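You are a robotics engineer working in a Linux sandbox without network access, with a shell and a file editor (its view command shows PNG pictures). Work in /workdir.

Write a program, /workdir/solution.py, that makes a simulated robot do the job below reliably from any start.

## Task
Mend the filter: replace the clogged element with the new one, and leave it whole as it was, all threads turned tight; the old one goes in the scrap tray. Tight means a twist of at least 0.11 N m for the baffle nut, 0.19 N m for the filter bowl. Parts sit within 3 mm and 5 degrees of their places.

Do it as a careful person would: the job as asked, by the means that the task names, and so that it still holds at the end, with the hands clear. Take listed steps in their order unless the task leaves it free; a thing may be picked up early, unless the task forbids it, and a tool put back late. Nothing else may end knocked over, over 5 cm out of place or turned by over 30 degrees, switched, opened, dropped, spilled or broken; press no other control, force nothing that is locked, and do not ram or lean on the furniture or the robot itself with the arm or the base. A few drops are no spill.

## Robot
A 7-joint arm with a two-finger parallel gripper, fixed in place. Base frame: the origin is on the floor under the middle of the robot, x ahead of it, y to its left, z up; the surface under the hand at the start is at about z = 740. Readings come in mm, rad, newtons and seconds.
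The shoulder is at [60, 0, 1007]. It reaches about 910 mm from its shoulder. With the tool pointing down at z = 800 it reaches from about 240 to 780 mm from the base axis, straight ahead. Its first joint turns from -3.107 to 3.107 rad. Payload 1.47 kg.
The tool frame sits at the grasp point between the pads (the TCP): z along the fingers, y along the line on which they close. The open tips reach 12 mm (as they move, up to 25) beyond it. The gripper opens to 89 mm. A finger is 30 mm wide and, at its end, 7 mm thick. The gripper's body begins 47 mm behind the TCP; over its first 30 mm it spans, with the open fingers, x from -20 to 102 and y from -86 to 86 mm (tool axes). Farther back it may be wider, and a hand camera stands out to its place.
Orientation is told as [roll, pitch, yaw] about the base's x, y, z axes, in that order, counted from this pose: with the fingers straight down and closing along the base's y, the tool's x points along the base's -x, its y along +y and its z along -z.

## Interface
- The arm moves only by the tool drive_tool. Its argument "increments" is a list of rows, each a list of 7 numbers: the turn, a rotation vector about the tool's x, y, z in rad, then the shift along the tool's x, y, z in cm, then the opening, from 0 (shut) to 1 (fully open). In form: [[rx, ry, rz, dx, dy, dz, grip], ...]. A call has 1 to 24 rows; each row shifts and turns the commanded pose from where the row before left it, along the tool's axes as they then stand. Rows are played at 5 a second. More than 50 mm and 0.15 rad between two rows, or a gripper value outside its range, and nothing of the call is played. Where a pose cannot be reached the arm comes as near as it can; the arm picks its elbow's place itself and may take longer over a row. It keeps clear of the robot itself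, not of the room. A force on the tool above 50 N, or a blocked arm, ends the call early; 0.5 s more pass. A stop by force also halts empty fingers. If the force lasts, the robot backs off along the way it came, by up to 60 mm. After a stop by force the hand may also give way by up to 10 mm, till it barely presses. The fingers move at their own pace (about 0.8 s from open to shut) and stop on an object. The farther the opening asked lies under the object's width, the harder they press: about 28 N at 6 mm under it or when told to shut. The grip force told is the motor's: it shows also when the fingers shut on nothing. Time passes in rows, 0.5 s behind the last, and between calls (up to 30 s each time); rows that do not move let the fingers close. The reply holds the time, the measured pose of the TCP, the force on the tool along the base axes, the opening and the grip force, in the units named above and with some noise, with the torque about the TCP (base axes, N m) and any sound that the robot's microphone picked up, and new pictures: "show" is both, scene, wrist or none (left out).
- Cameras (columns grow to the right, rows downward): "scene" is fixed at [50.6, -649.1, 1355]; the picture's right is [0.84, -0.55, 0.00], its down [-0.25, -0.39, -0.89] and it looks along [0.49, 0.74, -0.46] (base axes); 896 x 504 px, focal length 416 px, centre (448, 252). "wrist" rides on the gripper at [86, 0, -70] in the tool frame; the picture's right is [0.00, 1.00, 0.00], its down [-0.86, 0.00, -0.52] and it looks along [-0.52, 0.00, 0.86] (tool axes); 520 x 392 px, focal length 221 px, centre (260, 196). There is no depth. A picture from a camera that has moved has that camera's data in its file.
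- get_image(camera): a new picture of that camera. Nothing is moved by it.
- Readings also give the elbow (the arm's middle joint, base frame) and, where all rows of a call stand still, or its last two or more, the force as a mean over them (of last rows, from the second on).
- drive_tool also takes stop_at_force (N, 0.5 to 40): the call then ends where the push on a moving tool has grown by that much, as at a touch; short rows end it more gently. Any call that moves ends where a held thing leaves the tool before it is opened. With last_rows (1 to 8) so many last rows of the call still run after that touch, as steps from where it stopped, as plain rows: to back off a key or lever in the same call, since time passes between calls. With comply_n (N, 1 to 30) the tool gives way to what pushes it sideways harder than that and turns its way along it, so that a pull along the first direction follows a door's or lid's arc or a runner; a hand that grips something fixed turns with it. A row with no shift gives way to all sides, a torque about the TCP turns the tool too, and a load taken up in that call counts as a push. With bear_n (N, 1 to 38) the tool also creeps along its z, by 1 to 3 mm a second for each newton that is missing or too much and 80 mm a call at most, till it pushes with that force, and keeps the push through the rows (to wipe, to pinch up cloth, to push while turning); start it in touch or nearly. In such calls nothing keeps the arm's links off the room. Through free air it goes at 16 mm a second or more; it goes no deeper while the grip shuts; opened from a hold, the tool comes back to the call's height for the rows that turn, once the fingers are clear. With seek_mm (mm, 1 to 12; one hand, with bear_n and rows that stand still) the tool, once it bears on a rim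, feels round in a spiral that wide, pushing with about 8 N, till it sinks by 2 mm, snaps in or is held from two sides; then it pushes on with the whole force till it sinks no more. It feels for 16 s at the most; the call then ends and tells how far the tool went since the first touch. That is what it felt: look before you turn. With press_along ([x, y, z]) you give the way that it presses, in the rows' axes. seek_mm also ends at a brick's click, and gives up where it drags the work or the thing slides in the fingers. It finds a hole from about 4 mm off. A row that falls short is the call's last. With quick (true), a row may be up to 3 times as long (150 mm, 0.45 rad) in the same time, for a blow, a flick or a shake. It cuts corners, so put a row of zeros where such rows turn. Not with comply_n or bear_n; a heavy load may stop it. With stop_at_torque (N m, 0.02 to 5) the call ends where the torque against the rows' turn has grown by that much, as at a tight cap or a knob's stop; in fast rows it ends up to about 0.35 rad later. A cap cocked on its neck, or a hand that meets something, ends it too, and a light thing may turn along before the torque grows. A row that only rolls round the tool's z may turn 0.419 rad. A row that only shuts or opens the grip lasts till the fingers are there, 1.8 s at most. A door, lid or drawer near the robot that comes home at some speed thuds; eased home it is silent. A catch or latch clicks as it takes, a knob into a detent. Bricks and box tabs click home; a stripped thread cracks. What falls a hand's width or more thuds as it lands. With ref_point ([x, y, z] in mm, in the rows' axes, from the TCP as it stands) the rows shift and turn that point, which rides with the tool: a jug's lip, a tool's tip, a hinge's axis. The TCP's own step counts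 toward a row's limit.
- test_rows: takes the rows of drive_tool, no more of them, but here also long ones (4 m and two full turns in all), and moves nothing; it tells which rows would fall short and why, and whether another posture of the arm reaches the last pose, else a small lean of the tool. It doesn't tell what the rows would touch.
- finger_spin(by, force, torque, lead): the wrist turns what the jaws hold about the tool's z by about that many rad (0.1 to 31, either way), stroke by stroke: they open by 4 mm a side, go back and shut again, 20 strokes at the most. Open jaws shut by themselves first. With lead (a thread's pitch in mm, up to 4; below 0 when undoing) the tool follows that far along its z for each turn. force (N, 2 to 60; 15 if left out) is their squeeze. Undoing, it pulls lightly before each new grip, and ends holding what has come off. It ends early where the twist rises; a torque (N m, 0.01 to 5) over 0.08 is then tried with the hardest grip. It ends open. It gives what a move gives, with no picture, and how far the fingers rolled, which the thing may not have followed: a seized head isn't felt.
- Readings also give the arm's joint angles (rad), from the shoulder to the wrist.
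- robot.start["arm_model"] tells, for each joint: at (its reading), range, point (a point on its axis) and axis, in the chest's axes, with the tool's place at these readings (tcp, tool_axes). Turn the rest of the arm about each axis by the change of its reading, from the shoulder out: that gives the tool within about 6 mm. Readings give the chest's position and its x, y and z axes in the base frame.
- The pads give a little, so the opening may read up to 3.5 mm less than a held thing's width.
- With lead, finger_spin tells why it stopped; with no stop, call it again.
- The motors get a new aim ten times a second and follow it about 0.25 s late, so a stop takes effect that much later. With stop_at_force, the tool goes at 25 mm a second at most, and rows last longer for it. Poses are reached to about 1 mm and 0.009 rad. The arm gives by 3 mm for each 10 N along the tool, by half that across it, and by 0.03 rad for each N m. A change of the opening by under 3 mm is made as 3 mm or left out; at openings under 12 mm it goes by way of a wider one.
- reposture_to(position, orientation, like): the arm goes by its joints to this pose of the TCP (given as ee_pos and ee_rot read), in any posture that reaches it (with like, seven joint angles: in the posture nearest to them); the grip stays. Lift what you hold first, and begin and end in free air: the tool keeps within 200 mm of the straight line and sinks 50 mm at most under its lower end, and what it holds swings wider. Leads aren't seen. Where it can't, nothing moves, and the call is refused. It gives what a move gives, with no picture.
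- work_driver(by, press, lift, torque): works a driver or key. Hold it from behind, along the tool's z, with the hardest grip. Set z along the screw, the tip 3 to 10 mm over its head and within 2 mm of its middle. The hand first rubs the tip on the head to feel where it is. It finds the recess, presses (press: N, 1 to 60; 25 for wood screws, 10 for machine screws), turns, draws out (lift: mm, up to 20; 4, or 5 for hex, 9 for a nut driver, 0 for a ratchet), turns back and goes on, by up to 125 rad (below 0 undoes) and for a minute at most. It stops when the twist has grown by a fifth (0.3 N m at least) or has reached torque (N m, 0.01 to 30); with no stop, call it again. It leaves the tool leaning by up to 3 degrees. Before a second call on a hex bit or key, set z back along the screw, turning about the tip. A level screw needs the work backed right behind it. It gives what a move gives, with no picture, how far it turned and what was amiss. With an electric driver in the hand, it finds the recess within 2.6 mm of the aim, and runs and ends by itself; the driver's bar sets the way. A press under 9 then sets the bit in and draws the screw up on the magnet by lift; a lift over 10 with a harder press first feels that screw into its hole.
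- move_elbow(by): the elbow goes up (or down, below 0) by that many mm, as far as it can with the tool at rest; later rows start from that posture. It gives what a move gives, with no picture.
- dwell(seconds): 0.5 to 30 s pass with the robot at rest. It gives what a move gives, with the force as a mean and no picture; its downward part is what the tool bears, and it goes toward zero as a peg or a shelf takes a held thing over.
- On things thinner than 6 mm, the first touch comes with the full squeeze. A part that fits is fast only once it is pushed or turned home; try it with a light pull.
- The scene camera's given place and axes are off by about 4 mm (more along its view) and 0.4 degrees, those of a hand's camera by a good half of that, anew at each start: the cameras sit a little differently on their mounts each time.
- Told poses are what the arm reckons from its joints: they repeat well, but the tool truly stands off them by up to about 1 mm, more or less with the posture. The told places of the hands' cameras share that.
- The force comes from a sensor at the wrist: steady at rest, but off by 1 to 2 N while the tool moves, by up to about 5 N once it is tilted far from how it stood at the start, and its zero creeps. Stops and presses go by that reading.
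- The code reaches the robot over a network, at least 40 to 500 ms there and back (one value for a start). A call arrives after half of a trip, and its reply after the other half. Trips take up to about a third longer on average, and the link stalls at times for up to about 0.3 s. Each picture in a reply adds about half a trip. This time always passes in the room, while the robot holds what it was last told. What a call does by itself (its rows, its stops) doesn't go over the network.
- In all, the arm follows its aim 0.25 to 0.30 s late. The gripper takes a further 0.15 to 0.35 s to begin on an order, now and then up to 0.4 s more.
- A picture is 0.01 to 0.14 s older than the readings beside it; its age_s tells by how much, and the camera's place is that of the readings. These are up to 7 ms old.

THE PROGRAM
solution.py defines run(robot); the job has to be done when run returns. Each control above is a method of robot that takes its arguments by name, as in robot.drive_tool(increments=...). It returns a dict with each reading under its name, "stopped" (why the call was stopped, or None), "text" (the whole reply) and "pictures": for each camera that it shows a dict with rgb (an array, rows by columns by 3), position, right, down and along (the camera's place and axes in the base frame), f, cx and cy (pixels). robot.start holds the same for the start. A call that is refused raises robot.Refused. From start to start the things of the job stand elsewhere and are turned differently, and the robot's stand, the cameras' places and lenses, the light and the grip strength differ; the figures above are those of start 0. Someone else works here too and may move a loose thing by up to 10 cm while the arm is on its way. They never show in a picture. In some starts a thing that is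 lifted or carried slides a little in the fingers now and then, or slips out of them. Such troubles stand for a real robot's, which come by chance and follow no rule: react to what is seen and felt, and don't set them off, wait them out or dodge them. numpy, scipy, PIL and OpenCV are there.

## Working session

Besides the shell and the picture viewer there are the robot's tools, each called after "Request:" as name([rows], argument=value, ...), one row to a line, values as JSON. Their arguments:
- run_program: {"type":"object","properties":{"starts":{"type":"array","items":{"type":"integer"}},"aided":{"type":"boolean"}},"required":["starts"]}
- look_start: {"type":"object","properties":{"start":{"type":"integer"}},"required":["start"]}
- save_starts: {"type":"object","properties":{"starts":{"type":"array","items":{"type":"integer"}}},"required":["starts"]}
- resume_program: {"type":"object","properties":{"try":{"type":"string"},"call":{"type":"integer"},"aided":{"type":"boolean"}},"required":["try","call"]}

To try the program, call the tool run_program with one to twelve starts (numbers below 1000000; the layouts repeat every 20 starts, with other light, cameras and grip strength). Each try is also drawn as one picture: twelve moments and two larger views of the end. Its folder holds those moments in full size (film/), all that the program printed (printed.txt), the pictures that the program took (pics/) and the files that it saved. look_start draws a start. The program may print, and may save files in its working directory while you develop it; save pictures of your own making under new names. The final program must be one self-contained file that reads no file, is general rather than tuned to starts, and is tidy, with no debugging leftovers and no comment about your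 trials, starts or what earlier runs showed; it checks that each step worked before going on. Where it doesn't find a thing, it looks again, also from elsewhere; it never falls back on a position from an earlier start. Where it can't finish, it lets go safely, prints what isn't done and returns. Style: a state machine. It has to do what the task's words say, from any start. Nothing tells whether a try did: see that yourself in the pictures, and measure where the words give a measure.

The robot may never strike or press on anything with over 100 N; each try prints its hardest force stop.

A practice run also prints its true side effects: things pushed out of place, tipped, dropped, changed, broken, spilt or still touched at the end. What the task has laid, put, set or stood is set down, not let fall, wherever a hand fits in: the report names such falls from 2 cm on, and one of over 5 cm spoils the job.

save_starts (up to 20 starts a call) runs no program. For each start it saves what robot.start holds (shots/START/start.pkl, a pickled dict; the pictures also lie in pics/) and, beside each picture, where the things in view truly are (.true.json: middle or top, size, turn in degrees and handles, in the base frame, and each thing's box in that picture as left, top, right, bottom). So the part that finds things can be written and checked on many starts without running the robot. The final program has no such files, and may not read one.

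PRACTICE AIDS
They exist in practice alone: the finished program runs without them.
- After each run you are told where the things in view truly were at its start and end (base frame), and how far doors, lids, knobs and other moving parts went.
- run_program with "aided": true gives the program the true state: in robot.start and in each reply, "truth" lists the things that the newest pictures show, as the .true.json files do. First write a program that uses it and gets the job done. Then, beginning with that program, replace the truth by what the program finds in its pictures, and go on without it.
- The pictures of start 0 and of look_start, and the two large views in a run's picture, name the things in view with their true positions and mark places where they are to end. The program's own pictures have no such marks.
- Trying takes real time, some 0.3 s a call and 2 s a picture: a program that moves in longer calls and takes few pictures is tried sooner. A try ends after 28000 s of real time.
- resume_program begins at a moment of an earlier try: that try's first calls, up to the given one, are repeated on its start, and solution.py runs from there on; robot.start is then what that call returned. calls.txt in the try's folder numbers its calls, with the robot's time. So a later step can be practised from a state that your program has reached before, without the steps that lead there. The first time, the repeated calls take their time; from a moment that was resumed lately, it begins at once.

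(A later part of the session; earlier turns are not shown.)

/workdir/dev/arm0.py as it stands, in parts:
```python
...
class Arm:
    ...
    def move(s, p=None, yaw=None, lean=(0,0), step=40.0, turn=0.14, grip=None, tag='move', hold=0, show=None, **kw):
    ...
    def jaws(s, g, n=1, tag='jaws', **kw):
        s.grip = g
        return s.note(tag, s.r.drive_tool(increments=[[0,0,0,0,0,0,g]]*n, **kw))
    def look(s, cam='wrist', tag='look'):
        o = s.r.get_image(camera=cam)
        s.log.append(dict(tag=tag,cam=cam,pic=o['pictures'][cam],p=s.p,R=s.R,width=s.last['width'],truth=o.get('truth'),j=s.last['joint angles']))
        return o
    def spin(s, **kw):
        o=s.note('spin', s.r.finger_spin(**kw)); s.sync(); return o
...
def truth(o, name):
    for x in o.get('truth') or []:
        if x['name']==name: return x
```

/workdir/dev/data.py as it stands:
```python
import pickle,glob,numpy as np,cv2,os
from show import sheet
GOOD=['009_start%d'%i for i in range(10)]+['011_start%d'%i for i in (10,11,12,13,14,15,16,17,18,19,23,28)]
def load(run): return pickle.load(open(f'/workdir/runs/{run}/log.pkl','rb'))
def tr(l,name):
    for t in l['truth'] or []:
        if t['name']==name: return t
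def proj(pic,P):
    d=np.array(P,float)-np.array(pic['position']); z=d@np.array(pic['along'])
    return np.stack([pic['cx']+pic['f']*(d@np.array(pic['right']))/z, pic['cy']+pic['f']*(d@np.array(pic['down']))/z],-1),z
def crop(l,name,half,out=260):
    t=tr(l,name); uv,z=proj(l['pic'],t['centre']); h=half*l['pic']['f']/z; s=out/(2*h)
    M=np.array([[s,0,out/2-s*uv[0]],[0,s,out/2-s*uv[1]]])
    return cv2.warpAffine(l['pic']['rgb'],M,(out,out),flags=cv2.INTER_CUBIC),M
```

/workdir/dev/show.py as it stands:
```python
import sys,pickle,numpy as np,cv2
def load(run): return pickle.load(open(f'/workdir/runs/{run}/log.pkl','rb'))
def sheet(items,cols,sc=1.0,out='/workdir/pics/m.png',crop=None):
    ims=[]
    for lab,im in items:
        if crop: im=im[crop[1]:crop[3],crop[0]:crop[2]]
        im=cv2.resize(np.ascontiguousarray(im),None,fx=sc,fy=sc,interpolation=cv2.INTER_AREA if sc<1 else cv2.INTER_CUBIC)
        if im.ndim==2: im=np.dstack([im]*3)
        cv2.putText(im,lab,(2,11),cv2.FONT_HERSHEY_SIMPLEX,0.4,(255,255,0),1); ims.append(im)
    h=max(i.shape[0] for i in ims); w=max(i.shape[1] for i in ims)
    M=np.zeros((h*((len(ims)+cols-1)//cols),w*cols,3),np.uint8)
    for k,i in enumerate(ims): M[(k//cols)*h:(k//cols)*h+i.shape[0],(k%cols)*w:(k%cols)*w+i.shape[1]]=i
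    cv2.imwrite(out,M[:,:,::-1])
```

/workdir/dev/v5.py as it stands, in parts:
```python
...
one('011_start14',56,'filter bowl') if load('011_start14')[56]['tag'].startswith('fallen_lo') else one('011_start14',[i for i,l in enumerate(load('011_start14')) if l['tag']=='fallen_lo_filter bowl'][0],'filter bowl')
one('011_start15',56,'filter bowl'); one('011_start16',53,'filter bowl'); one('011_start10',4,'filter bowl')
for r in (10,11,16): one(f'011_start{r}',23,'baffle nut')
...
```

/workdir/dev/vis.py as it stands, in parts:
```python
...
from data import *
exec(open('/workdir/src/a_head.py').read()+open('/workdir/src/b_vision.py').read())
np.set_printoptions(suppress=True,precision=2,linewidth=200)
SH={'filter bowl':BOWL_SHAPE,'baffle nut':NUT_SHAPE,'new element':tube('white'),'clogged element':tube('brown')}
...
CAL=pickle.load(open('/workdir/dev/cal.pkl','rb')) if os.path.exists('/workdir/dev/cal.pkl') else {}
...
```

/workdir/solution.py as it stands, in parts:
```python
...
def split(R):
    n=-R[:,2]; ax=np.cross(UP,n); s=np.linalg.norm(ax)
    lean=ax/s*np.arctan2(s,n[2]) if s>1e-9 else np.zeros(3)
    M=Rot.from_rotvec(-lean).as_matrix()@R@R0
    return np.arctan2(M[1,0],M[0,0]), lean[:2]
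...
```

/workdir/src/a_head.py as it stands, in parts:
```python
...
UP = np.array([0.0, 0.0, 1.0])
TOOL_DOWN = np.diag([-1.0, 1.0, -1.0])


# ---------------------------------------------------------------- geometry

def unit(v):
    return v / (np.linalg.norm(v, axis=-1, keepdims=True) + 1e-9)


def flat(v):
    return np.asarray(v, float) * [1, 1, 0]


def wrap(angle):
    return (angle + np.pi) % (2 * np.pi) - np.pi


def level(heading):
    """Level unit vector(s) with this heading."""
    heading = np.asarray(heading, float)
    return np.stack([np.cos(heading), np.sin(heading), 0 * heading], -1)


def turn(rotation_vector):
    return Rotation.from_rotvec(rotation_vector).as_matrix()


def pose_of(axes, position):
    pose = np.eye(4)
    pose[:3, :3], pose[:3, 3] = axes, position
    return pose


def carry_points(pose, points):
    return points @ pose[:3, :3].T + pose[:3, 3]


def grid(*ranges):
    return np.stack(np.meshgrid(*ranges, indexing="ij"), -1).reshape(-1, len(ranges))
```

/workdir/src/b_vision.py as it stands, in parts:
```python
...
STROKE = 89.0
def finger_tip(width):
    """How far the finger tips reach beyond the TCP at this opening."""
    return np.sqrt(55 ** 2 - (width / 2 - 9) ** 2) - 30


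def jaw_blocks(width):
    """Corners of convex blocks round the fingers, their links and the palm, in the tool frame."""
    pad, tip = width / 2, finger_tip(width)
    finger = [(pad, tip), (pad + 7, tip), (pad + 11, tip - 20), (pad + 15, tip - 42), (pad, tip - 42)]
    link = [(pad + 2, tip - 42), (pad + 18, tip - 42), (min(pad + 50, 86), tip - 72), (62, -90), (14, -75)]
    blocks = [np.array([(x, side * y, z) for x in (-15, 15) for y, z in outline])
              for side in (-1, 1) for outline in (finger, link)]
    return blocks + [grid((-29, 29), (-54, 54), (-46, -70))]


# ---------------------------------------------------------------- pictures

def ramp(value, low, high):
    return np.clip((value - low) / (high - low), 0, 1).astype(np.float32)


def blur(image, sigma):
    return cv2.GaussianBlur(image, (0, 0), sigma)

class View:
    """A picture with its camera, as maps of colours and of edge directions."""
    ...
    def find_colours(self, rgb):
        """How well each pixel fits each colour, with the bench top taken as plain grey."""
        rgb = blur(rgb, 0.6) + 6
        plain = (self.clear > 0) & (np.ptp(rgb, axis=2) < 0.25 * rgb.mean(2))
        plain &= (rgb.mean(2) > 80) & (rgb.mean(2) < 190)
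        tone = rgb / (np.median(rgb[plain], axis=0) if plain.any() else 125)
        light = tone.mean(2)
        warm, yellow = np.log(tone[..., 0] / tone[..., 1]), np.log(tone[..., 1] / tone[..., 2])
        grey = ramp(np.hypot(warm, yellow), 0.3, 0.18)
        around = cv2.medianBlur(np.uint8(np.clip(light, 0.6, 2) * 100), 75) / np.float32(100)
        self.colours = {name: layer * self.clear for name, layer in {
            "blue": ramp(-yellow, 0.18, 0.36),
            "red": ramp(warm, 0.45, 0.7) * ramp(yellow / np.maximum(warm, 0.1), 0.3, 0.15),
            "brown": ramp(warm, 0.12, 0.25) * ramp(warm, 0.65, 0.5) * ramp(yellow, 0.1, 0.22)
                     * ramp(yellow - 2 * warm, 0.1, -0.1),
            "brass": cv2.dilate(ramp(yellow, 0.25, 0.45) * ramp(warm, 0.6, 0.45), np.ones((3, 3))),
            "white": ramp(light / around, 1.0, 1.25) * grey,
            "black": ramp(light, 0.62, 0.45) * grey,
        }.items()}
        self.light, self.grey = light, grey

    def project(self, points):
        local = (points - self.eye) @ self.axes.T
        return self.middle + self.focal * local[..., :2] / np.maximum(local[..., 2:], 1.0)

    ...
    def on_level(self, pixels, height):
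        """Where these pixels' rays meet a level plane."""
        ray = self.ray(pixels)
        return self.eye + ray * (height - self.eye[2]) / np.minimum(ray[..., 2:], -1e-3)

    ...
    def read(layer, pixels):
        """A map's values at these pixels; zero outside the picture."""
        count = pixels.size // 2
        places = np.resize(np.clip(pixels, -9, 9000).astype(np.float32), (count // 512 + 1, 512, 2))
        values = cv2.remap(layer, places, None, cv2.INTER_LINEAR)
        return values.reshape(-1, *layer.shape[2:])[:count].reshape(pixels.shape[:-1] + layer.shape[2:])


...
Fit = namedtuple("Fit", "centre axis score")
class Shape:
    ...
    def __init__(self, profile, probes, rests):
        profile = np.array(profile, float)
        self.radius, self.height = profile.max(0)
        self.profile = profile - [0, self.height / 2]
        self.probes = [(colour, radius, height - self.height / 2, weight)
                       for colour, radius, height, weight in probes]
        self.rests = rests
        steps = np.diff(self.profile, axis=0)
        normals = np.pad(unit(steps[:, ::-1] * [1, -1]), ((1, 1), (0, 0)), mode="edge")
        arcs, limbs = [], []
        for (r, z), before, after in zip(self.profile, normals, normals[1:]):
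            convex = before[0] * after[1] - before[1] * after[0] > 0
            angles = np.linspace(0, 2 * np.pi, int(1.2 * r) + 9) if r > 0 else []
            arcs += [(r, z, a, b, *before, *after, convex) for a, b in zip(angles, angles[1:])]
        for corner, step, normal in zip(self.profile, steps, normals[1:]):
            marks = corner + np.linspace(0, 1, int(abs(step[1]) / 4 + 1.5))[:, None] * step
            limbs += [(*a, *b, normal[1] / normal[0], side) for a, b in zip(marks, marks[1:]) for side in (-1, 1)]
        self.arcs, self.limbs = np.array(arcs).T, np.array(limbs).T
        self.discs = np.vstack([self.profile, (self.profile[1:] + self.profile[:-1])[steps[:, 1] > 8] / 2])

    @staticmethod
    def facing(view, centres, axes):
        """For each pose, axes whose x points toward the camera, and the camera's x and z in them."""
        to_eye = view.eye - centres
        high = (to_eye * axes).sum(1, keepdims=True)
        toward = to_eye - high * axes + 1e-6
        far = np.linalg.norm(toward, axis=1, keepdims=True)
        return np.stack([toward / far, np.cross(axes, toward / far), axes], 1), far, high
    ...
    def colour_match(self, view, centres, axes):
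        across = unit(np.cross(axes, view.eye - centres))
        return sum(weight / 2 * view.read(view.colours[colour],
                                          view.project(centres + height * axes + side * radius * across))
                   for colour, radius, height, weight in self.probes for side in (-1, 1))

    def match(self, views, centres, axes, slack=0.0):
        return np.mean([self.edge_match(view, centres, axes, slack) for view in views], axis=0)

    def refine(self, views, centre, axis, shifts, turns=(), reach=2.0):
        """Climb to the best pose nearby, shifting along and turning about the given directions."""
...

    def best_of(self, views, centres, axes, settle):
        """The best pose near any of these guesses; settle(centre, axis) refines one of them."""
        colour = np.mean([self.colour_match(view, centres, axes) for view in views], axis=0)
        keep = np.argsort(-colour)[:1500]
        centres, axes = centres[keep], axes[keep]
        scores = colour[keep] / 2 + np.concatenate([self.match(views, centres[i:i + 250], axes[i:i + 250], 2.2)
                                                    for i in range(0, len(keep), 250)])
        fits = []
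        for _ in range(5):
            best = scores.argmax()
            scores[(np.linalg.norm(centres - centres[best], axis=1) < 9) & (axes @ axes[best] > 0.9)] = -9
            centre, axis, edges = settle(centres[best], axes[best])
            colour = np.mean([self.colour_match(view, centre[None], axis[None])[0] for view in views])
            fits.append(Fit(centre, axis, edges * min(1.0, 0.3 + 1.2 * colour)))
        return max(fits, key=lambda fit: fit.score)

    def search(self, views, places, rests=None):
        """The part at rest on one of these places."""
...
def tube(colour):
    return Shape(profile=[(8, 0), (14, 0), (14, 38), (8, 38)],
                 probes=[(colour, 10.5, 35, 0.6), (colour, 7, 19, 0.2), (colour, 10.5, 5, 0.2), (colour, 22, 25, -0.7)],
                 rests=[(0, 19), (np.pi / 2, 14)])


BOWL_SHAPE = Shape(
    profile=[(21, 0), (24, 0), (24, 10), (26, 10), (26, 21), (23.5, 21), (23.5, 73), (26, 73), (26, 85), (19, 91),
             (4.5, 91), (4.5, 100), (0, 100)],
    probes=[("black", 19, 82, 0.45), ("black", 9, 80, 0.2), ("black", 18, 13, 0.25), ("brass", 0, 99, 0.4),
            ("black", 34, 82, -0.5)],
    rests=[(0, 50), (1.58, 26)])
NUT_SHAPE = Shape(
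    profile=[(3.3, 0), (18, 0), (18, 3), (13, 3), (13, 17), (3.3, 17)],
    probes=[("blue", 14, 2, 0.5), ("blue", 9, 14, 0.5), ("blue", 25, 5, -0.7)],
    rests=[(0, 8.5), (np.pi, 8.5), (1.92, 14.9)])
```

View /workdir/pics/m.png

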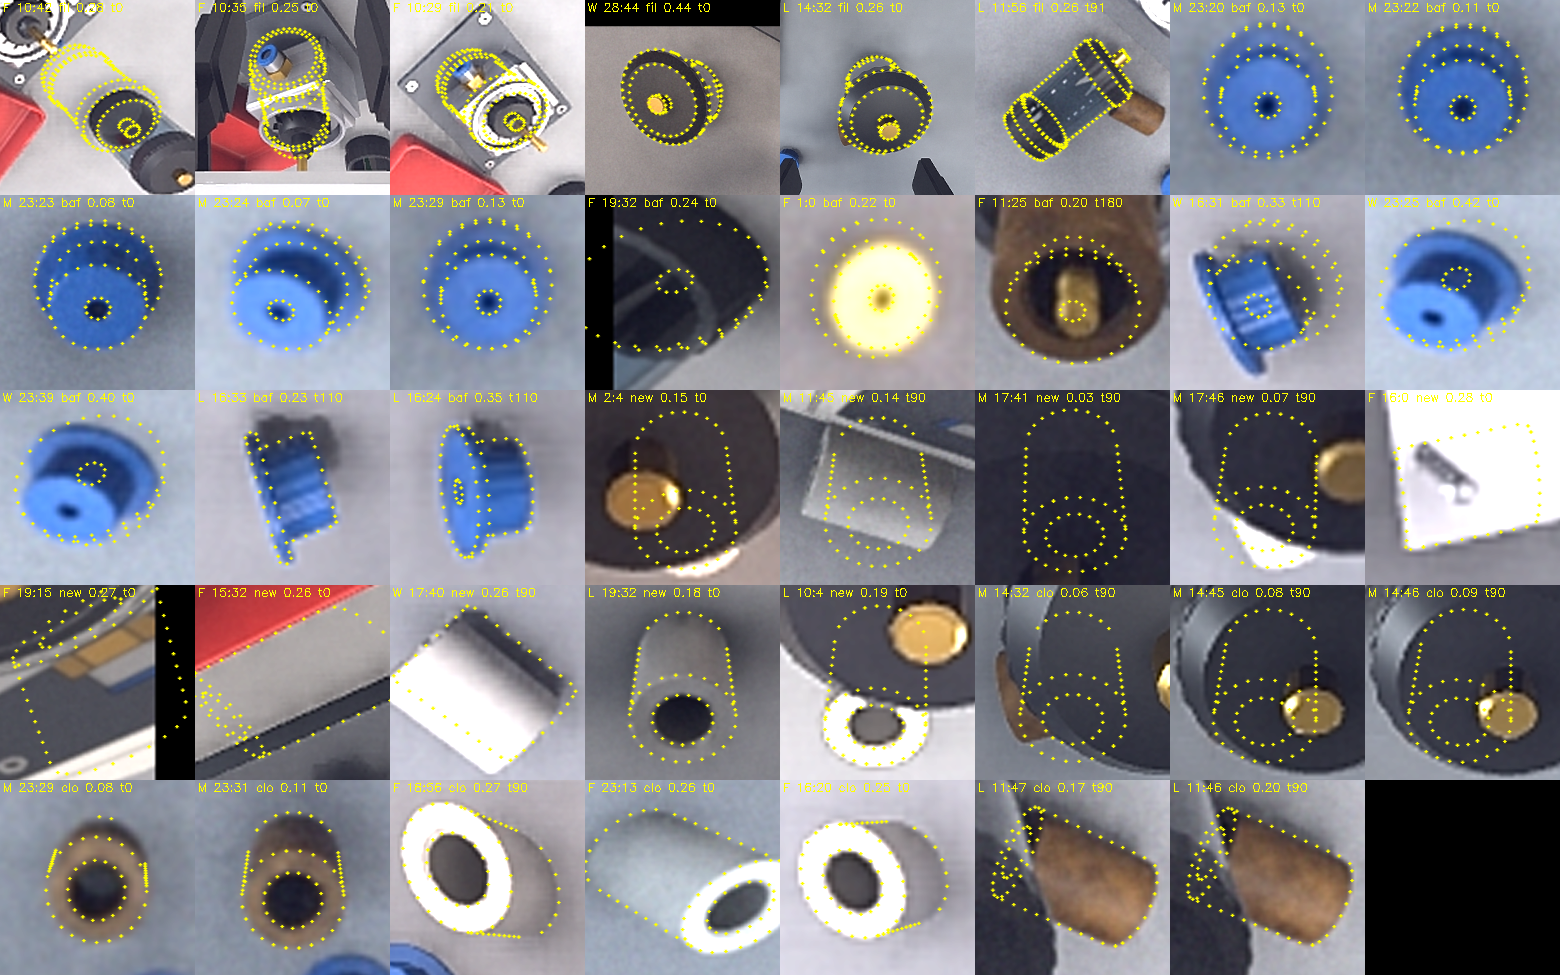

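```bash
cd /workdir; python - <<'E'
import sys; sys.path.insert(0,'dev')
from data import *
L=load('011_start23'); print(tr(L[23],'baffle nut'), tr(L[31],'clogged element')); print(tr(load('011_start16')[31],'baffle nut'))
E
cat > dev/e1.py <<'E'
import builtins
np.set_printoptions(suppress=True)
def run(robot):
    f=open('trace.txt','w'); print=lambda *x: builtins.print(*x,file=f,flush=True)
    a=Arm(robot); a.note=lambda tag,o:(setattr(a,'last',o),o)[1]
    name='baffle nut'
    for rows in ([[0,0,0,0,0,-10,0.5]], [[0,0,0,0,0,-10,0.5],[0,0,0,90,0,0,0.5],[0,0,0,0,0,0,0.5]], [[0,0,0,0,0,-10,0.5],[0,0,3,0,0,0,0.5],[0,0,3,0,0,0,0.5]]):
        try: print(robot.test_rows(increments=rows))
        except Exception as e: print('EXC',repr(e))
    print(robot.start.get('arm_model'))
    def meas():
        a.jaws(0); T0=a.last['ft_torque'][2]; out=[]
        for i in range(6):
            a.move(a.ap,a.yaw-0.008,lean=a.lean,hold=2); out.append(round(a.last['ft_torque'][2]-T0,2))
        print('   meas',out, truth(a.look(),name)['yaw']); a.jaws(0.5)
    meas()
    for tq in (0.25,0.35,0.5,0.7,1.0):
        o=a.spin(by=6,force=30,lead=1,torque=tq); print(tq,{k:v for k,v in o.items() if k in('stopped','fingers rolled','heard','strokes')},list(o) if tq==0.25 else '',truth(a.look(),name)['yaw']); meas()
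E
cat dev/arm0.py dev/e1.py > solution.py
```

```text
{'name': 'baffle nut', 'centre': [227.0, 496.0, 748.0], 'size': [36.0, 36.0, 17.0], 'yaw': -32.0, 'tilt': 0, 'foot_top_z': [740.0, 757.0]} {'name': 'clogged element', 'centre': [224.0, 548.0, 759.0], 'size': [28.0, 28.0, 38.0], 'yaw': -25.0, 'tilt': 0, 'foot_top_z': [740.0, 778.0]}
{'name': 'baffle nut', 'centre': [478.0, 228.0, 755.0], 'size': [36.0, 36.0, 17.0], 'yaw': 45.0, 'tilt': 110, 'foot_top_z': [728.0, 782.0]}
```

Request:
resume_program(try="runs/007_start0", call=77, aided=true)

```text
start 0: the program ran to its end; ended at 816 s after 67 calls; force stops 0; side effects: none; picture: runs/016_start0/film.png
truly, at the start (base frame, mm): new element middle [407.0, 313.0, 759.0], turned 60.0 degrees; baffle nut middle [550.0, 250.0, 846.0], turned -90.0 degrees; filter bowl middle [550.0, 250.0, 838.0], turned -90.0 degrees; clogged element middle [550.0, 250.0, 819.0], turned -90.0 degrees; scrap top [545.0, 450.0, 744.0], turned -90.0 degrees; gripper finger middle [550.0, -98.0, 770.0], turned -90.0 degrees; arm plate middle [530.0, -220.0, 780.0], turned -87.0 degrees; knurled nut middle [625.0, -95.0, 755.0], turned -90.0 degrees; servo drive middle [625.0, -220.0, 764.0], turned -92.0 degrees
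truly, at the end (base frame, mm): new element middle [550.0, 250.0, 819.0], turned 59.0 degrees; baffle nut middle [550.0, 250.0, 846.0], turned 63.0 degrees; filter bowl middle [451.0, 120.0, 790.0], turned 92.0 degrees; clogged element middle [546.0, 450.0, 763.0], turned -90.0 degrees; scrap top [545.0, 450.0, 744.0], turned -90.0 degrees; scrap tray middle [545.0, 450.0, 755.0], turned -90.0 degrees; leaflet middle [838.0, 240.0, 873.0], turned -97.0 degrees; gripper finger middle [550.0, -98.0, 770.0], turned -90.0 degrees; knurled nut middle [625.0, -95.0, 755.0], turned -90.0 degrees
```

```bash
cd /workdir; cat runs/016_start0/trace.txt | cut -c1-1500
```

```text
{'stopped': None, 'text': 'every row is in reach', 'every row is in reach': '', 'truth': [{'name': 'new element', 'centre': [550.0, 250.0, 819.0], 'size': [28.0, 28.0, 38.0], 'yaw': 60.0, 'tilt': 0, 'foot_top_z': [800.0, 838.0]}, {'name': 'baffle nut', 'centre': [550.0, 250.0, 846.0], 'size': [36.0, 36.0, 17.0], 'yaw': 83.0, 'tilt': 0, 'foot_top_z': [838.0, 855.0]}, {'name': 'filter bowl', 'centre': [451.0, 120.0, 790.0], 'size': [53.0, 53.0, 100.0], 'yaw': 92.0, 'tilt': 0, 'foot_top_z': [740.0, 840.0]}, {'name': 'clogged element', 'centre': [546.0, 450.0, 763.0], 'size': [28.0, 28.0, 38.0], 'yaw': -90.0, 'tilt': 0, 'foot_top_z': [744.0, 782.0]}, {'name': 'scrap', 'top': [545.0, 450.0, 744.0], 'size': [114.0, 94.0], 'yaw': -90.0}, {'name': 'scrap tray', 'centre': [545.0, 450.0, 755.0], 'size': [120.0, 100.0, 30.0], 'yaw': -90.0, 'tilt': 0, 'foot_top_z': [740.0, 770.0]}, {'name': 'leaflet', 'centre': [838.0, 240.0, 873.0], 'size': [420.0, 193.0, 265.0], 'yaw': -97.0, 'tilt': 0, 'foot_top_z': [740.0, 1005.0]}, {'name': 'gripper finger', 'centre': [550.0, -98.0, 770.0], 'size': [26.0, 18.0, 60.0], 'yaw':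 -90.0, 'tilt': 0, 'foot_top_z': [740.0, 800.0]}, {'name': 'knurled nut', 'centre': [625.0, -95.0, 755.0], 'size': [26.0, 26.0, 30.0], 'yaw': -90.0, 'tilt': 0, 'foot_top_z': [740.0, 770.0]}], 'pictures': {}}
{'stopped': None, 'text': 'would fall short: row 2, 3 (row 2: the arm is stretched; short by 755.0 mm and 0.0 rad; no clear posture reaches the last pose from here)', 'would fall short': 'row 2, 3 (row 2: the arm is stretched; short by 755.0 mm and 0.0 rad; no clear posture reaches the last pose from here)', 'truth': [{'name': 'new element', 'centre': [550.0, 250.0, 819.0], 'size': [28.0, 28.0, 38.0], 'yaw': 60.0, 'tilt': 0, 'foot_top_z': [800.0, 838.0]}, {'name': 'baffle nut', 'centre': [550.0, 250.0, 846.0], 'size': [36.0, 36.0, 17.0], 'yaw': 83.0, 'tilt': 0, 'foot_top_z': [838.0, 855.0]}, {'name': 'filter bowl', 'centre': [451.0, 120.0, 790.0], 'size': [53.0, 53.0, 100.0], 'yaw': 92.0, 'tilt': 0, 'foot_top_z': [740.0, 840.0]}, {'name': 'clogged element', 'centre': [546.0, 450.0, 763.0], 'size': [28.0, 28.0, 38.0], 'yaw': -90.0, 'tilt': 0, 'foot_top_z': [744.0, 782.0]}, {'name': 'scrap', 'top': [545.0, 450.0, 744.0], 'size': [114.0, 94.0], 'yaw': -90.0}, {'name': 'scrap tray', 'centre': [545.0, 450.0, 755.0], 'size': [120.0, 100.0, 30.0], 'yaw': -90.0, 'tilt': 0, 'foot_top_z': [740.0, 770.0]}, {'name': 'leaflet', 'centre': [838.0, 240.0, 873.0], 'size': [420.0, 193.0, 265.0], 'yaw': -97.0, 'tilt': 0, 'foot_top_z': [740.0, 1005.0]}, {'name': 'gripper finger', 'centre': [550.0, -98.0, 770.0], 'size': [26.0, 18.0, 60.0], 'yaw': -90.0, 'tilt': 0, 'foot_top_z': [740.0, 800.0]}, {'name': 'knurled nut', 'centre': [625.0, -95.0, 755.0], 'size': [26.0, 26.0, 30.0], 'yaw': -90.0, 'ti
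{'stopped': None, 'text': 'would fall short: row 3 (row 3: joint 7 at its end (1 is at the shoulder); short by 0.0 mm and 1.99 rad; another posture of the arm reaches the last pose)', 'would fall short': 'row 3 (row 3: joint 7 at its end (1 is at the shoulder); short by 0.0 mm and 1.99 rad; another posture of the arm reaches the last pose)', 'truth': [{'name': 'new element', 'centre': [550.0, 250.0, 819.0], 'size': [28.0, 28.0, 38.0], 'yaw': 60.0, 'tilt': 0, 'foot_top_z': [800.0, 838.0]}, {'name': 'baffle nut', 'centre': [550.0, 250.0, 846.0], 'size': [36.0, 36.0, 17.0], 'yaw': 83.0, 'tilt': 0, 'foot_top_z': [838.0, 855.0]}, {'name': 'filter bowl', 'centre': [451.0, 120.0, 790.0], 'size': [53.0, 53.0, 100.0], 'yaw': 92.0, 'tilt': 0, 'foot_top_z': [740.0, 840.0]}, {'name': 'clogged element', 'centre': [546.0, 450.0, 763.0], 'size': [28.0, 28.0, 38.0], 'yaw': -90.0, 'tilt': 0, 'foot_top_z': [744.0, 782.0]}, {'name': 'scrap', 'top': [545.0, 450.0, 744.0], 'size': [114.0, 94.0], 'yaw': -90.0}, {'name': 'scrap tray', 'centre': [545.0, 450.0, 755.0], 'size': [120.0, 100.0, 30.0], 'yaw': -90.0, 'tilt': 0, 'foot_top_z': [740.0, 770.0]}, {'name': 'leaflet', 'centre': [838.0, 240.0, 873.0], 'size': [420.0, 193.0, 265.0], 'yaw': -97.0, 'tilt': 0, 'foot_top_z': [740.0, 1005.0]}, {'name': 'gripper finger', 'centre': [550.0, -98.0, 770.0], 'size': [26.0, 18.0, 60.0], 'yaw': -90.0, 'tilt': 0, 'foot_top_z': [740.0, 800.0]}, {'name': 'knurled nut', 'centre': [625.0, -95.0, 755.0], 'size': [26
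{'at': [-1.08821, -0.17104, 0.73251, 1.78617, 0.11432, 1.48405, 2.76879], 'range': [[-3.05433, 3.05433], [-2.02458, 2.05949], [-3.05433, 3.05433], [-0.05236, 3.15905], [-3.05433, 3.05433], [-1.65806, 3.10669], [-3.05433, 3.05433]], 'point': [[60.0, 0.0, 0.0], [60.0, 0.0, 0.0], [36.9, 44.2, 288.7], [85.8, 26.4, 295.4], [413.0, -92.2, 342.3], [413.0, -92.2, 342.3], [483.8, -119.9, 245.2]], 'axis': [[0.0, 0.0, 1.0], [0.8858, 0.464, 0.0], [-0.079, 0.1507, 0.9854], [0.3528, 0.9288, -0.1138], [0.9277, -0.363, -0.087], [0.3644, 0.9312, -0.0002], [-0.0004, -0.0001, -1.0]], 'slides': [False, False, False, False, False, False, False], 'tcp': [483.7, -119.9, 95.4], 'tool_axes': [[-1.0, 0.0001, 0.0004], [0.0001, 1.0, -0.0001], [-0.0004, -0.0001, -1.0]]}
   meas [0.09, 0.14, 0.14, 0.1, 0.14, 0.14] 81.0
0.25 {'stopped': 'the twist at the wrist rose to the torque asked for', 'fingers rolled': 0.017, 'strokes': 2} ['stopped', 'text', 'clock', 'ee_pos', 'ee_rot', 'force', 'mean force', 'ft_torque', 'width', 'grip_force', 'joint angles', 'elbow', 'chest position', 'chest axes', 'fingers rolled', 'strokes', 'truth', 'pictures'] 74.0
   meas [0.12, 0.14, 0.1, 0.19, 0.14, 0.18] 73.0
0.35 {'stopped': 'the twist at the wrist rose to the torque asked for', 'fingers rolled': 4.259, 'strokes': 6}  67.0
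   meas [0.08, 0.05, 0.13, 0.07, 0.11, 0.05] 67.0
0.5 {'stopped': None, 'fingers rolled': 6.004, 'strokes': 3}  66.0
   meas [0.13, 0.23, 0.19, 0.2, 0.1, 0.27] 65.0
0.7 {'stopped': None, 'fingers rolled': 6.004, 'strokes': 6}  65.0
   meas [0.01, 0.3, 0.27, 0.27, 0.16, 0.24] 65.0
1.0 {'stopped': None, 'fingers rolled': 6.004, 'strokes': 4}  64.0
   meas [0.19, 0.09, 0.15, 0.19, 0.21, 0.26] 63.0
```

```bash
cd /workdir/src; df -h /workdir | tail -1; python - <<'E'
s=open('b_vision.py').read()
s=s.replace('''    return blocks + [grid((-29, 29), (-54, 54), (-46, -70))]

''','''    return blocks + [grid((-29, 29), (-54, 54), (-46, -70))]


def hand_points(width):
    """A cloud that fills the jaws, the gripper's body, its camera and the wrist."""
    blocks = jaw_blocks(width) + [grid((-40, 40), (-54, 54), (-70, -150)), grid((-58, -28), (-20, 20), (-74, -122)),
                                  grid((30, 112), (-24, 24), (-60, -102)), grid((-40, 40), (-40, 40), (-150, -280))]
    return np.concatenate([(t * block[:, None] + (1 - t) * block)[np.triu_indices(len(block))]
                           for block in blocks for t in (0.25, 0.5, 0.75)])

''')
s=s.replace('''        self.light, self.grey = light, grey
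''','''        smooth = (grey > 0.5) & (light > 0.55) & (light < 1.5) & (self.slope < 0.022) & (self.clear > 0)
        _, regions = cv2.connectedComponents(cv2.erode(np.uint8(smooth), np.ones((3, 3))), connectivity=4)
        sizes = np.bincount(regions.ravel(), weights=((np.abs(light - 1) < 0.15) & (regions > 0)).ravel())
        self.bare = np.float32((regions == sizes.argmax()) & (regions > 0))
''')
s=s.replace('''        self.discs = np.vstack([self.profile, (self.profile[1:] + self.profile[:-1])[steps[:, 1] > 8] / 2])
''','''        self.discs = np.vstack([self.profile, (self.profile[1:] + self.profile[:-1])[steps[:, 1] > 8] / 2])

    def points(self, centre, axis):
        """A cloud on the part's surface."""
        first = unit(np.cross(axis, np.eye(3)[np.abs(axis).argmin()]))
        ring = level(np.arange(16) * np.pi / 8)[:, :2] @ [first, np.cross(axis, first)]
        radii, heights = np.vstack([self.discs, self.limbs[:2].T[::4]]).T
        return np.concatenate([centre + z * axis + r * ring for r, z in zip(radii, heights)])
''')
open('b_vision.py','w').write(s)
E
cat > c_arm.py <<'E'
# ---------------------------------------------------------------- the arm

class Trouble(Exception):
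    """A step did not work; the job can go on from a fresh look."""


def rest_yaw(position):
    """The tool's yaw here with the last joint in the middle of its range."""
    return np.arctan2(position[1], position[0] - SHOULDER_X) + np.pi


def tool_pose(position, roll=0.0, lean=(0.0, 0.0, 0.0)):
    """The tool pointing down, rolled from its rest yaw and then leant by a level rotation vector."""
    return pose_of(turn(lean) @ turn((rest_yaw(position) - roll) * UP) @ TOOL_DOWN, position)


def roll_and_lean(pose):
    back = -pose[:3, 2]
    lean = unit(np.cross(UP, back)) * np.arccos(np.clip(back[2], -1, 1))
    upright = turn(-lean) @ pose[:3, :3] @ TOOL_DOWN
    return wrap(rest_yaw(pose[:3, 3]) - np.arctan2(upright[1, 0], upright[0, 0])), lean


def shifted(pose, shift):
    return pose_of(pose[:3, :3], pose[:3, 3] + shift)


def at_height(pose, height):
    return shifted(pose, (height - pose[2, 3]) * UP)


def step_between(start, end):
    """The turn and the shift from one pose to the next, in the first one's axes."""
    step = np.linalg.inv(start) @ end
    return Rotation.from_matrix(step[:3, :3]).as_rotvec(), step[:3, 3]


class Arm:
    """The robot's controls in terms of poses in the base frame."""

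    def __init__(self, robot):
        self.robot = robot
        self.camera_shift = np.zeros(3)
        self.load_width = None
        self.note(robot.start)
        self.aim, self.opening = self.pose, self.width

    def note(self, reply):
        self.pose = pose_of(Rotation.from_euler("xyz", reply["ee_rot"]).as_matrix() @ TOOL_DOWN, reply["ee_pos"])
        self.width, self.joints = reply["width"], reply["joint angles"]
        return reply.get("stopped") or ""

    def path(self, start, goal, step=40.0, swing=0.13):
        """Poses along the straight line to the goal; the roll stays within the last joint's range."""
        (roll, lean), (last_roll, last_lean) = roll_and_lean(start), roll_and_lean(goal)
        if abs(roll) > 2.2 and roll * self.joints[-1] < 0:
            roll -= np.sign(roll) * 2 * np.pi
        if abs(last_roll) > 2.8 and abs(last_roll - roll) > 5.9:
            last_roll = roll + wrap(last_roll - roll)
        a, b = start[:3, 3], goal[:3, 3]
        angle = abs(last_roll - roll) + abs(wrap(rest_yaw(b) - rest_yaw(a))) + np.linalg.norm(last_lean - lean)
        count = int(max(np.linalg.norm(b - a) / step, angle / swing)) + 1
        return [tool_pose(a + t * (b - a), roll + t * (last_roll - roll), lean + t * (last_lean - lean))
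                for t in np.arange(1, count + 1) / count]

    def rows(self, poses):
        steps = [step_between(a, b) for a, b in zip([self.aim] + poses, poses)]
        return [[*map(float, swing), *map(float, shift / 10), min(float(self.opening) / STROKE, 1.0)]
                for swing, shift in steps]

    def drive(self, poses, **options):
        """Go through these poses.  True if a touch that was asked for ended the way early."""
        for first in range(0, len(poses), 24):
            batch = poses[first:first + 24]
            self.reply = self.robot.drive_tool(increments=self.rows(batch), **options)
            stopped = self.note(self.reply)
            swing, shift = (np.linalg.norm(part) for part in step_between(batch[-1], self.pose))
            self.aim = self.pose if stopped or shift > 1.2 or swing > 0.015 else batch[-1]
            if self.load_width and ("left the tool" in stopped or self.width < self.load_width - 12):
                self.load_width = None
                raise Trouble("it slipped out of the fingers")
            if "asked" in stopped:
                return True
            if stopped or ((shift > 10 or swing > 0.1) and "bear_n" not in options):
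                raise Trouble(stopped or "the arm fell short")
        return False

    def move(self, goal, step=40.0, guard=None):
        """Go straight to the goal.  True if the force grew by the guard on the way."""
        return self.drive(self.path(self.aim, goal, step), **({"stop_at_force": guard} if guard else {}))

    def reaches(self, *goals):
        poses = [self.aim]
        for goal in goals:
            poses += self.path(poses[-1], goal, step=150, swing=0.7)
        return len(poses) <= 25 and "fall short" not in self.robot.test_rows(increments=self.rows(poses[1:]))["text"]

    def set_jaws(self, opening):
        self.opening, self.load_width = opening, None
        self.drive([self.aim])

    def spin(self, **options):
        """Turn what is between the jaws.  Why that stopped, and how far the fingers rolled."""
        self.load_width = None
        reply = self.robot.finger_spin(**options)
        stopped = self.note(reply)
        self.aim, self.opening = self.pose, 0.0 if "still held" in stopped else self.width
        return stopped, reply.get("fingers rolled") or 0.0

    def square_up(self, position):
        """Go to this place in free air with the elbow on top and the wrist unwound."""
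        goal = tool_pose(position)
        rotation = Rotation.from_matrix(goal[:3, :3] @ TOOL_DOWN).as_euler("xyz")
        try:
            self.note(self.robot.reposture_to(position=position.tolist(), orientation=rotation.tolist(),
                                              like=[float(rest_yaw(position) - np.pi), 0.1, 0, 2.0, 0, 1.5, 0]))
            self.aim = self.pose
        except self.robot.Refused:
            self.move(goal)

    def look(self):
        self.drive([self.aim] * 2, show="wrist")
        return View(self.reply["pictures"]["wrist"],
                    [carry_points(self.pose, block) for block in jaw_blocks(self.width)],
                    self.pose[:3, :3] @ self.camera_shift)


E
cat > d_bench.py <<'E'
# ---------------------------------------------------------------- the bench and what is on it

class Part:
    """A part of the filter, and where it was last seen.

    seat: height of its foot over the bench when it is in place; grip: of the TCP over its foot.
    width: where it is gripped standing; hold: from its centre to where it is gripped lying.
    pitch, thread, twist: its thread's pitch and length, and the torque that it is tightened to.
    """

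    def __init__(self, name, shape, seat, grip, width, hold, pitch=0.0, thread=0.0, twist=0.0):
        self.name, self.shape, self.seat, self.grip, self.width, self.hold = name, shape, seat, grip, width, hold
        self.pitch, self.thread, self.twist = pitch, thread, twist
        self.centre, self.axis, self.tight = None, UP, False

    def seen(self, centre, axis):
        either_way_up = not self.pitch
        self.centre, self.axis = centre, -axis if either_way_up and axis[2] < 0 else axis

    @property
    def foot(self):
        return self.centre - self.axis * self.shape.height / 2

    @property
    def upright(self):
        return self.axis[2] > 0.9


class Tray(namedtuple("Tray", "centre axes half")):
    """The scrap tray: its middle on the bench, the directions of its sides and half their lengths."""

    def beyond(self, points):
        """How far these points lie outside the rim; negative inside."""
        return (np.abs((points - self.centre) @ self.axes.T) - self.half).max(-1)


def find_tray(view, top):
    red = cv2.morphologyEx(np.uint8(view.colours["red"] > 0.5), cv2.MORPH_CLOSE, np.ones((7, 7)))
    outlines, _ = cv2.findContours(red, cv2.RETR_EXTERNAL, cv2.CHAIN_APPROX_SIMPLE)
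    for outline in sorted(outlines, key=cv2.contourArea, reverse=True)[:3]:
        rim = view.on_level(outline[:, 0], top + TRAY_HEIGHT - 4)
        (x, y), size, degrees = cv2.minAreaRect(np.float32(rim[:, :2]))
        if 88 < min(size) < 122 and 108 < max(size) < 142 and np.hypot(x, y) < REACH:
            return Tray(np.array([x, y, top]), level(np.radians([degrees, degrees + 90])), np.array(size) / 2)
    return None


class Bench:
    """Heights of the things round the filter, carved from pictures that show bare bench behind them."""

    CELL, SPAN, LEVELS = 5.0, 560.0, np.arange(0, 290, 10.0)

    def __init__(self, middle):
        self.middle, self.top = middle, middle[2]
        marks = np.arange(-self.SPAN, self.SPAN, self.CELL)
        self.cells = (middle + grid(marks, marks, [0.0])).reshape(len(marks), len(marks), 3)
        self.from_filter = np.linalg.norm(self.cells - middle, axis=2)
        self.carved = np.zeros((len(self.LEVELS),) + self.from_filter.shape, bool)
        self.tracked = self.from_filter < 95
        self.refused = np.zeros_like(self.tracked)

    def index(self, points):
        cell = np.round((points[..., :2] - self.cells[0, 0, :2]) / self.CELL).astype(int)
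        return tuple(np.moveaxis(np.clip(cell, 0, len(self.cells) - 1), -1, 0))

    def near(self, point, distance):
        return np.linalg.norm(flat(self.cells - point), axis=2) < distance

    def carve(self, view):
        unknown = ~self.carved[0]
        for carved, height in zip(self.carved, self.LEVELS):
            carved[unknown] |= view.read(view.bare, view.project(self.cells[unknown] + height * UP)) > 0.5

    def hull(self, places):
        mask = np.zeros(self.tracked.shape, np.uint8)
        return cv2.fillConvexPoly(mask, cv2.convexHull(np.int32(places[:, ::-1])), 1) > 0

    def heights(self, tray, parts):
        """The top of whatever stands on each cell, grown a little sideways."""
        heights = np.cumprod(~self.carved, axis=0).sum(0) * 10.0
        bare = np.argwhere(self.carved[0])
        before_bench = self.hull(np.vstack([bare, self.index(np.zeros(3))])) & ~self.hull(bare)
        heights[before_bench | self.tracked] = 0
        heights[(self.from_filter < 95) & ~self.carved[0]] = PLATE_HEIGHT
        for radius, height in HEAD_STEPS:
            heights[self.from_filter < radius] = height
        if tray:
            beyond = tray.beyond(self.cells)
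            heights = np.maximum(heights, np.select([beyond < -7, beyond < 0], [TRAY_FLOOR, TRAY_HEIGHT]))
        for part in parts:
            points = part.shape.points(part.centre, part.axis)
            np.maximum.at(heights, self.index(points), points[:, 2] - self.top)
        return self.top + cv2.dilate(heights, cv2.getStructuringElement(cv2.MORPH_CROSS, (3, 3)))

    def free_spot(self, heights, near):
        """A place on the bare bench close to this one, with room for the hand all round."""
        def room(taken):
            return cv2.distanceTransform(np.uint8(~taken), cv2.DIST_L2, 5) * self.CELL

        speckless = cv2.morphologyEx(np.uint8(self.carved[0]), cv2.MORPH_CLOSE, np.ones((3, 3))) > 0
        low = room(~speckless | self.refused | (heights > self.top + 12))
        high = room(heights > self.top + 65)
        reach = np.linalg.norm(flat(self.cells) - [SHOULDER_X, 0, 0], axis=2)
        cost = (np.linalg.norm(flat(self.cells - near), axis=2) + 40 * np.maximum(45 - low, 0)
                + 3 * np.maximum(85 - low, 0) + 6 * np.maximum(125 - high, 0)
                + 3 * np.maximum(np.abs(reach - 490) - 90, 0))
        return self.cells.reshape(-1, 3)[cost.argmin()].copy()


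E
cat > e_job.py <<'E'
# ---------------------------------------------------------------- the job

ASIDE, SCRAP, FILTER = "set aside", "put in the scrap tray", "fitted"
MAYBE, SURE = 0.2, 0.31

Grasp = namedtuple("Grasp", "pose opening width hinge")


class Mender:
    """A state machine: each state is a method that does one step, checks it and returns the next state."""

    def __init__(self, robot):
        self.arm = Arm(robot)
        self.bowl = Part("filter bowl", BOWL_SHAPE, 48, 84, 51, 29, pitch=2.0, thread=4.0, twist=0.30)
        self.nut = Part("baffle nut", NUT_SHAPE, 98, 30.5, 26, 0, pitch=1.0, thread=6.0, twist=0.20)
        self.old = Part("clogged element", tube("brown"), 60, 42, 28, 6)
        self.new = Part("new element", tube("white"), 60, 42, 28, 6)
        self.steps = [(self.bowl, ASIDE), (self.nut, ASIDE), (self.old, SCRAP),
                      (self.new, FILTER), (self.nut, FILTER), (self.bowl, FILTER), (self.old, SCRAP)]
        self.top = NOMINAL_TOP
        self.bench = self.tray = self.in_hand = self.hinge = None
        self.rounds = 0

    @property
    def part(self):
        return self.steps[0][0]

    @property
    def goal(self):
        return self.steps[0][1]

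    def run(self):
        state, troubles = self.survey, 0
        while state:
            try:
                state = state()
            except (Trouble, self.arm.robot.Refused) as trouble:
                print(f"{self.part.name}: {trouble}")
                troubles += 1
                state = self.recover if troubles < 30 else self.stop(None)

    # ------------------------------------------------------------ getting about

    def heights(self, without=None):
        return self.bench.heights(self.tray, [part for part in (self.bowl, self.nut, self.old, self.new)
                                              if part.centre is not None and part is not without])

    def load_points(self):
        return self.part.shape.points(*self.in_hand) if self.arm.load_width else np.zeros((0, 3))

    def overlap(self, heights, pose, points):
        """How far these points of the tool frame reach down into things; negative if they clear them."""
        points = carry_points(pose, points)
        return (heights[self.bench.index(points)] - points[:, 2]).max()

    def route(self, goal):
        """Corners of a way up, across and down to the goal, which is raised until it clears things too."""
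        arm = self.arm
        if self.bench is None:
            height = max(arm.aim[2, 3], goal[2, 3])
        else:
            heights = self.heights(self.part if arm.load_width else None)
            points = np.vstack([hand_points(arm.width), self.load_points()])
            across = [at_height(pose, 0) for pose in [arm.aim] + arm.path(arm.aim, goal, step=12, swing=0.12)]
            needs = [min(self.overlap(heights, pose, points) + 14, self.top + SURVEY_HEIGHT) for pose in across]
            goal = at_height(goal, max(goal[2, 3], needs[-1]))
            height = max(needs + [goal[2, 3]])
            if not arm.load_width and np.linalg.norm(flat(goal[:3, 3] - arm.aim[:3, 3])) > 40:
                height = max(height, self.top + 150)
        return at_height(arm.aim, max(height, arm.aim[2, 3])), at_height(goal, height), goal

    def travel(self, goal, opening=None):
        arm = self.arm
        up, over, goal = self.route(goal)
        if up[2, 3] > arm.aim[2, 3] + 1:
            arm.move(up, step=20)
        if not arm.load_width and abs(arm.joints[2]) > 1.0:
            arm.move(at_height(arm.aim, self.top + SURVEY_HEIGHT))
            arm.square_up(at_height(goal, self.top + SURVEY_HEIGHT)[:3, 3])
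        if opening:
            arm.opening = opening
        arm.move(over, step=25 if arm.load_width else 40)
        if over[2, 3] > goal[2, 3] + 1:
            self.lower(goal)

    def lower(self, goal):
        """Go down to the goal, feeling for anything in the way once the hand is low."""
        arm = self.arm
        if not arm.load_width and arm.aim[2, 3] > max(goal[2, 3], self.top + 170) + 5:
            arm.move(at_height(goal, max(goal[2, 3], self.top + 170)))
        if arm.aim[2, 3] > goal[2, 3] + 0.5 and arm.move(goal, step=8, guard=5):
            raise Trouble("something is in the way")

    def first_reachable(self, poses):
        """Index of the first of these low poses that the arm can go down to."""
        for index, pose in enumerate(poses[:30]):
            if self.arm.reaches(*self.route(pose)[:2], pose):
                return index
        raise Trouble("it is out of reach")

    def look_from(self, position, roll=0.0):
        reach = np.linalg.norm(flat(position) - [SHOULDER_X, 0, 0])
        position = position + level(rest_yaw(position)) * (reach - np.clip(reach, 280, 700))
        self.travel(tool_pose(position, roll), None if self.arm.load_width else STROKE)
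        view = self.arm.look()
        if self.bench:
            self.bench.carve(view)
        return view

    def survey_place(self, heading, reach=580):
        return level(heading) * reach + [SHOULDER_X, 0, self.top + SURVEY_HEIGHT]

    # ------------------------------------------------------------ finding things

    def places(self, middle, distance, step=4.0):
        marks = np.arange(-distance, distance + 1, step)
        places = grid(marks, marks, [self.top]) + flat(middle)
        return places[(np.linalg.norm(flat(places - middle), axis=1) <= distance)
                      & (np.linalg.norm(flat(places), axis=1) < REACH)]

    def on_filter(self, part):
        return part.upright and np.linalg.norm(flat(part.centre - self.bench.middle)) < 12

    def seek(self, part, views, middle, distance):
        """The best match for the part near a place: at rest on the bench, or on the filter's axis."""
        shape = part.shape
        fits = [shape.search(views, self.places(middle, distance, 4.0 if distance < 200 else 6.0))]
        if np.linalg.norm(flat(middle - self.bench.middle)) < distance + 10:
            centres = self.bench.middle + np.outer(np.arange(50, 125, 2.0) - 4 + shape.height / 2, UP)
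            fits.append(shape.best_of(views, centres, np.tile(UP, (len(centres), 1)),
                                      lambda centre, axis: shape.refine(views, centre, axis, np.eye(3))))
        return max(fits, key=lambda fit: fit.score)

    def confirm(self, part, place):
        """Look at a place from several sides until two pictures agree on the part's pose."""
        shape, last_view, last_fit, misses = part.shape, None, None, 0
        for roll in (-0.7, 0.7, 2.1, 0.0, -2.1):
            height = np.clip(place[2] + shape.height / 2 + 70, self.top + 170, self.top + 240)
            view = self.look_from(flat(place) + height * UP, roll)
            fit = self.seek(part, [view], place, 135)
            if fit.score < MAYBE:
                misses += 1
                if misses == 2 + bool(last_fit):
                    break
                continue
            if last_fit and np.linalg.norm(fit.centre - last_fit.centre) < 20:
                views = [last_view, view]
                rest = self.seek(part, views, (fit.centre + last_fit.centre) / 2, 20)
                free = max((self.free_fit(shape, views, guess) for guess in (rest, fit, last_fit)),
                           key=lambda found: found.score)
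                best = free if free.score > 1.15 * rest.score else rest
                if best.score > SURE:
                    return best
            last_view, last_fit, place = view, fit, fit.centre
        return None

    @staticmethod
    def free_fit(shape, views, guess):
        side = unit(np.cross(guess.axis, np.eye(3)[np.abs(guess.axis).argmin()]))
        return shape.weigh(views, shape.refine(views, guess.centre, guess.axis, np.eye(3),
                                               [side, np.cross(guess.axis, side)], reach=3.0))

    def guesses(self, part):
        """Places worth a close look: where the part was last, then what high views of the bench suggest."""
        if part.centre is not None:
            yield part.centre
        middle = self.bench.middle if part.centre is None else part.centre
        heading = rest_yaw(middle) - np.pi
        for swing, reach, roll in ((0, 600, 0), (0.5, 580, 0), (-0.5, 580, 0), (0, 480, 2.4), (1.0, 520, 0),
                                   (-1.0, 520, 0), (0.3, 650, -1.6), (-0.3, 650, 1.6)):
            position = self.survey_place(heading + swing, reach)
            fit = self.seek(part, [self.look_from(position, roll)], position, 380)
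            if fit.score > MAYBE:
                yield fit.centre

    def see_tray(self, view):
        tray = find_tray(view, self.top)
        self.tray = tray or self.tray
        return tray

    def locate_tray(self):
        """Look at the tray from above; where it was last, else round the filter."""
        heading = rest_yaw(self.bench.middle) - np.pi
        places = [flat(self.tray.centre) + (self.top + 220) * UP] * 2 if self.tray else []
        for roll, position in zip((0, 1.5, 0, 0, 0, 0, 0), places + [self.survey_place(heading + swing)
                                                                     for swing in (0.4, -0.4, 0, 0.9, -0.9)]):
            if self.see_tray(self.look_from(position, roll)):
                return
        raise Trouble("the scrap tray is not to be seen")

    def measure_load(self):
        """Find how the part sits between the fingers now."""
        shape, view, pose = self.part.shape, self.arm.look(), self.arm.pose
        x, y, z = pose[:3, :3].T
        centre, axis = carry_points(pose, self.in_hand[0]), pose[:3, :3] @ self.in_hand[1]
        centres = centre + grid(np.arange(-6, 7, 1.5), [0], np.arange(-8, 17, 1.5)) @ [x, y, z]
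        scores = shape.match([view], centres, np.tile(axis, (len(centres), 1)), 0.8)
        fit = shape.refine([view], centres[scores.argmax()], axis, [x, z], reach=1.0)
        tilted = shape.refine([view], fit.centre, fit.axis, [x, z], [y])
        fit = tilted if tilted.score > 1.12 * fit.score else fit
        if fit.score < 0.12:
            raise Trouble("it can't be made out in the fingers")
        self.in_hand = (fit.centre - pose[:3, 3]) @ pose[:3, :3], fit.axis @ pose[:3, :3]
        self.track_load()

    def track_load(self):
        self.part.seen(carry_points(self.arm.pose, self.in_hand[0]), self.arm.pose[:3, :3] @ self.in_hand[1])

    # ------------------------------------------------------------ states: survey

    def survey(self):
        """Sweep the bench for the filter, starting where the hand is."""
        arm = self.arm
        start = rest_yaw(arm.pose[:3, 3]) - np.pi
        arm.opening = STROKE
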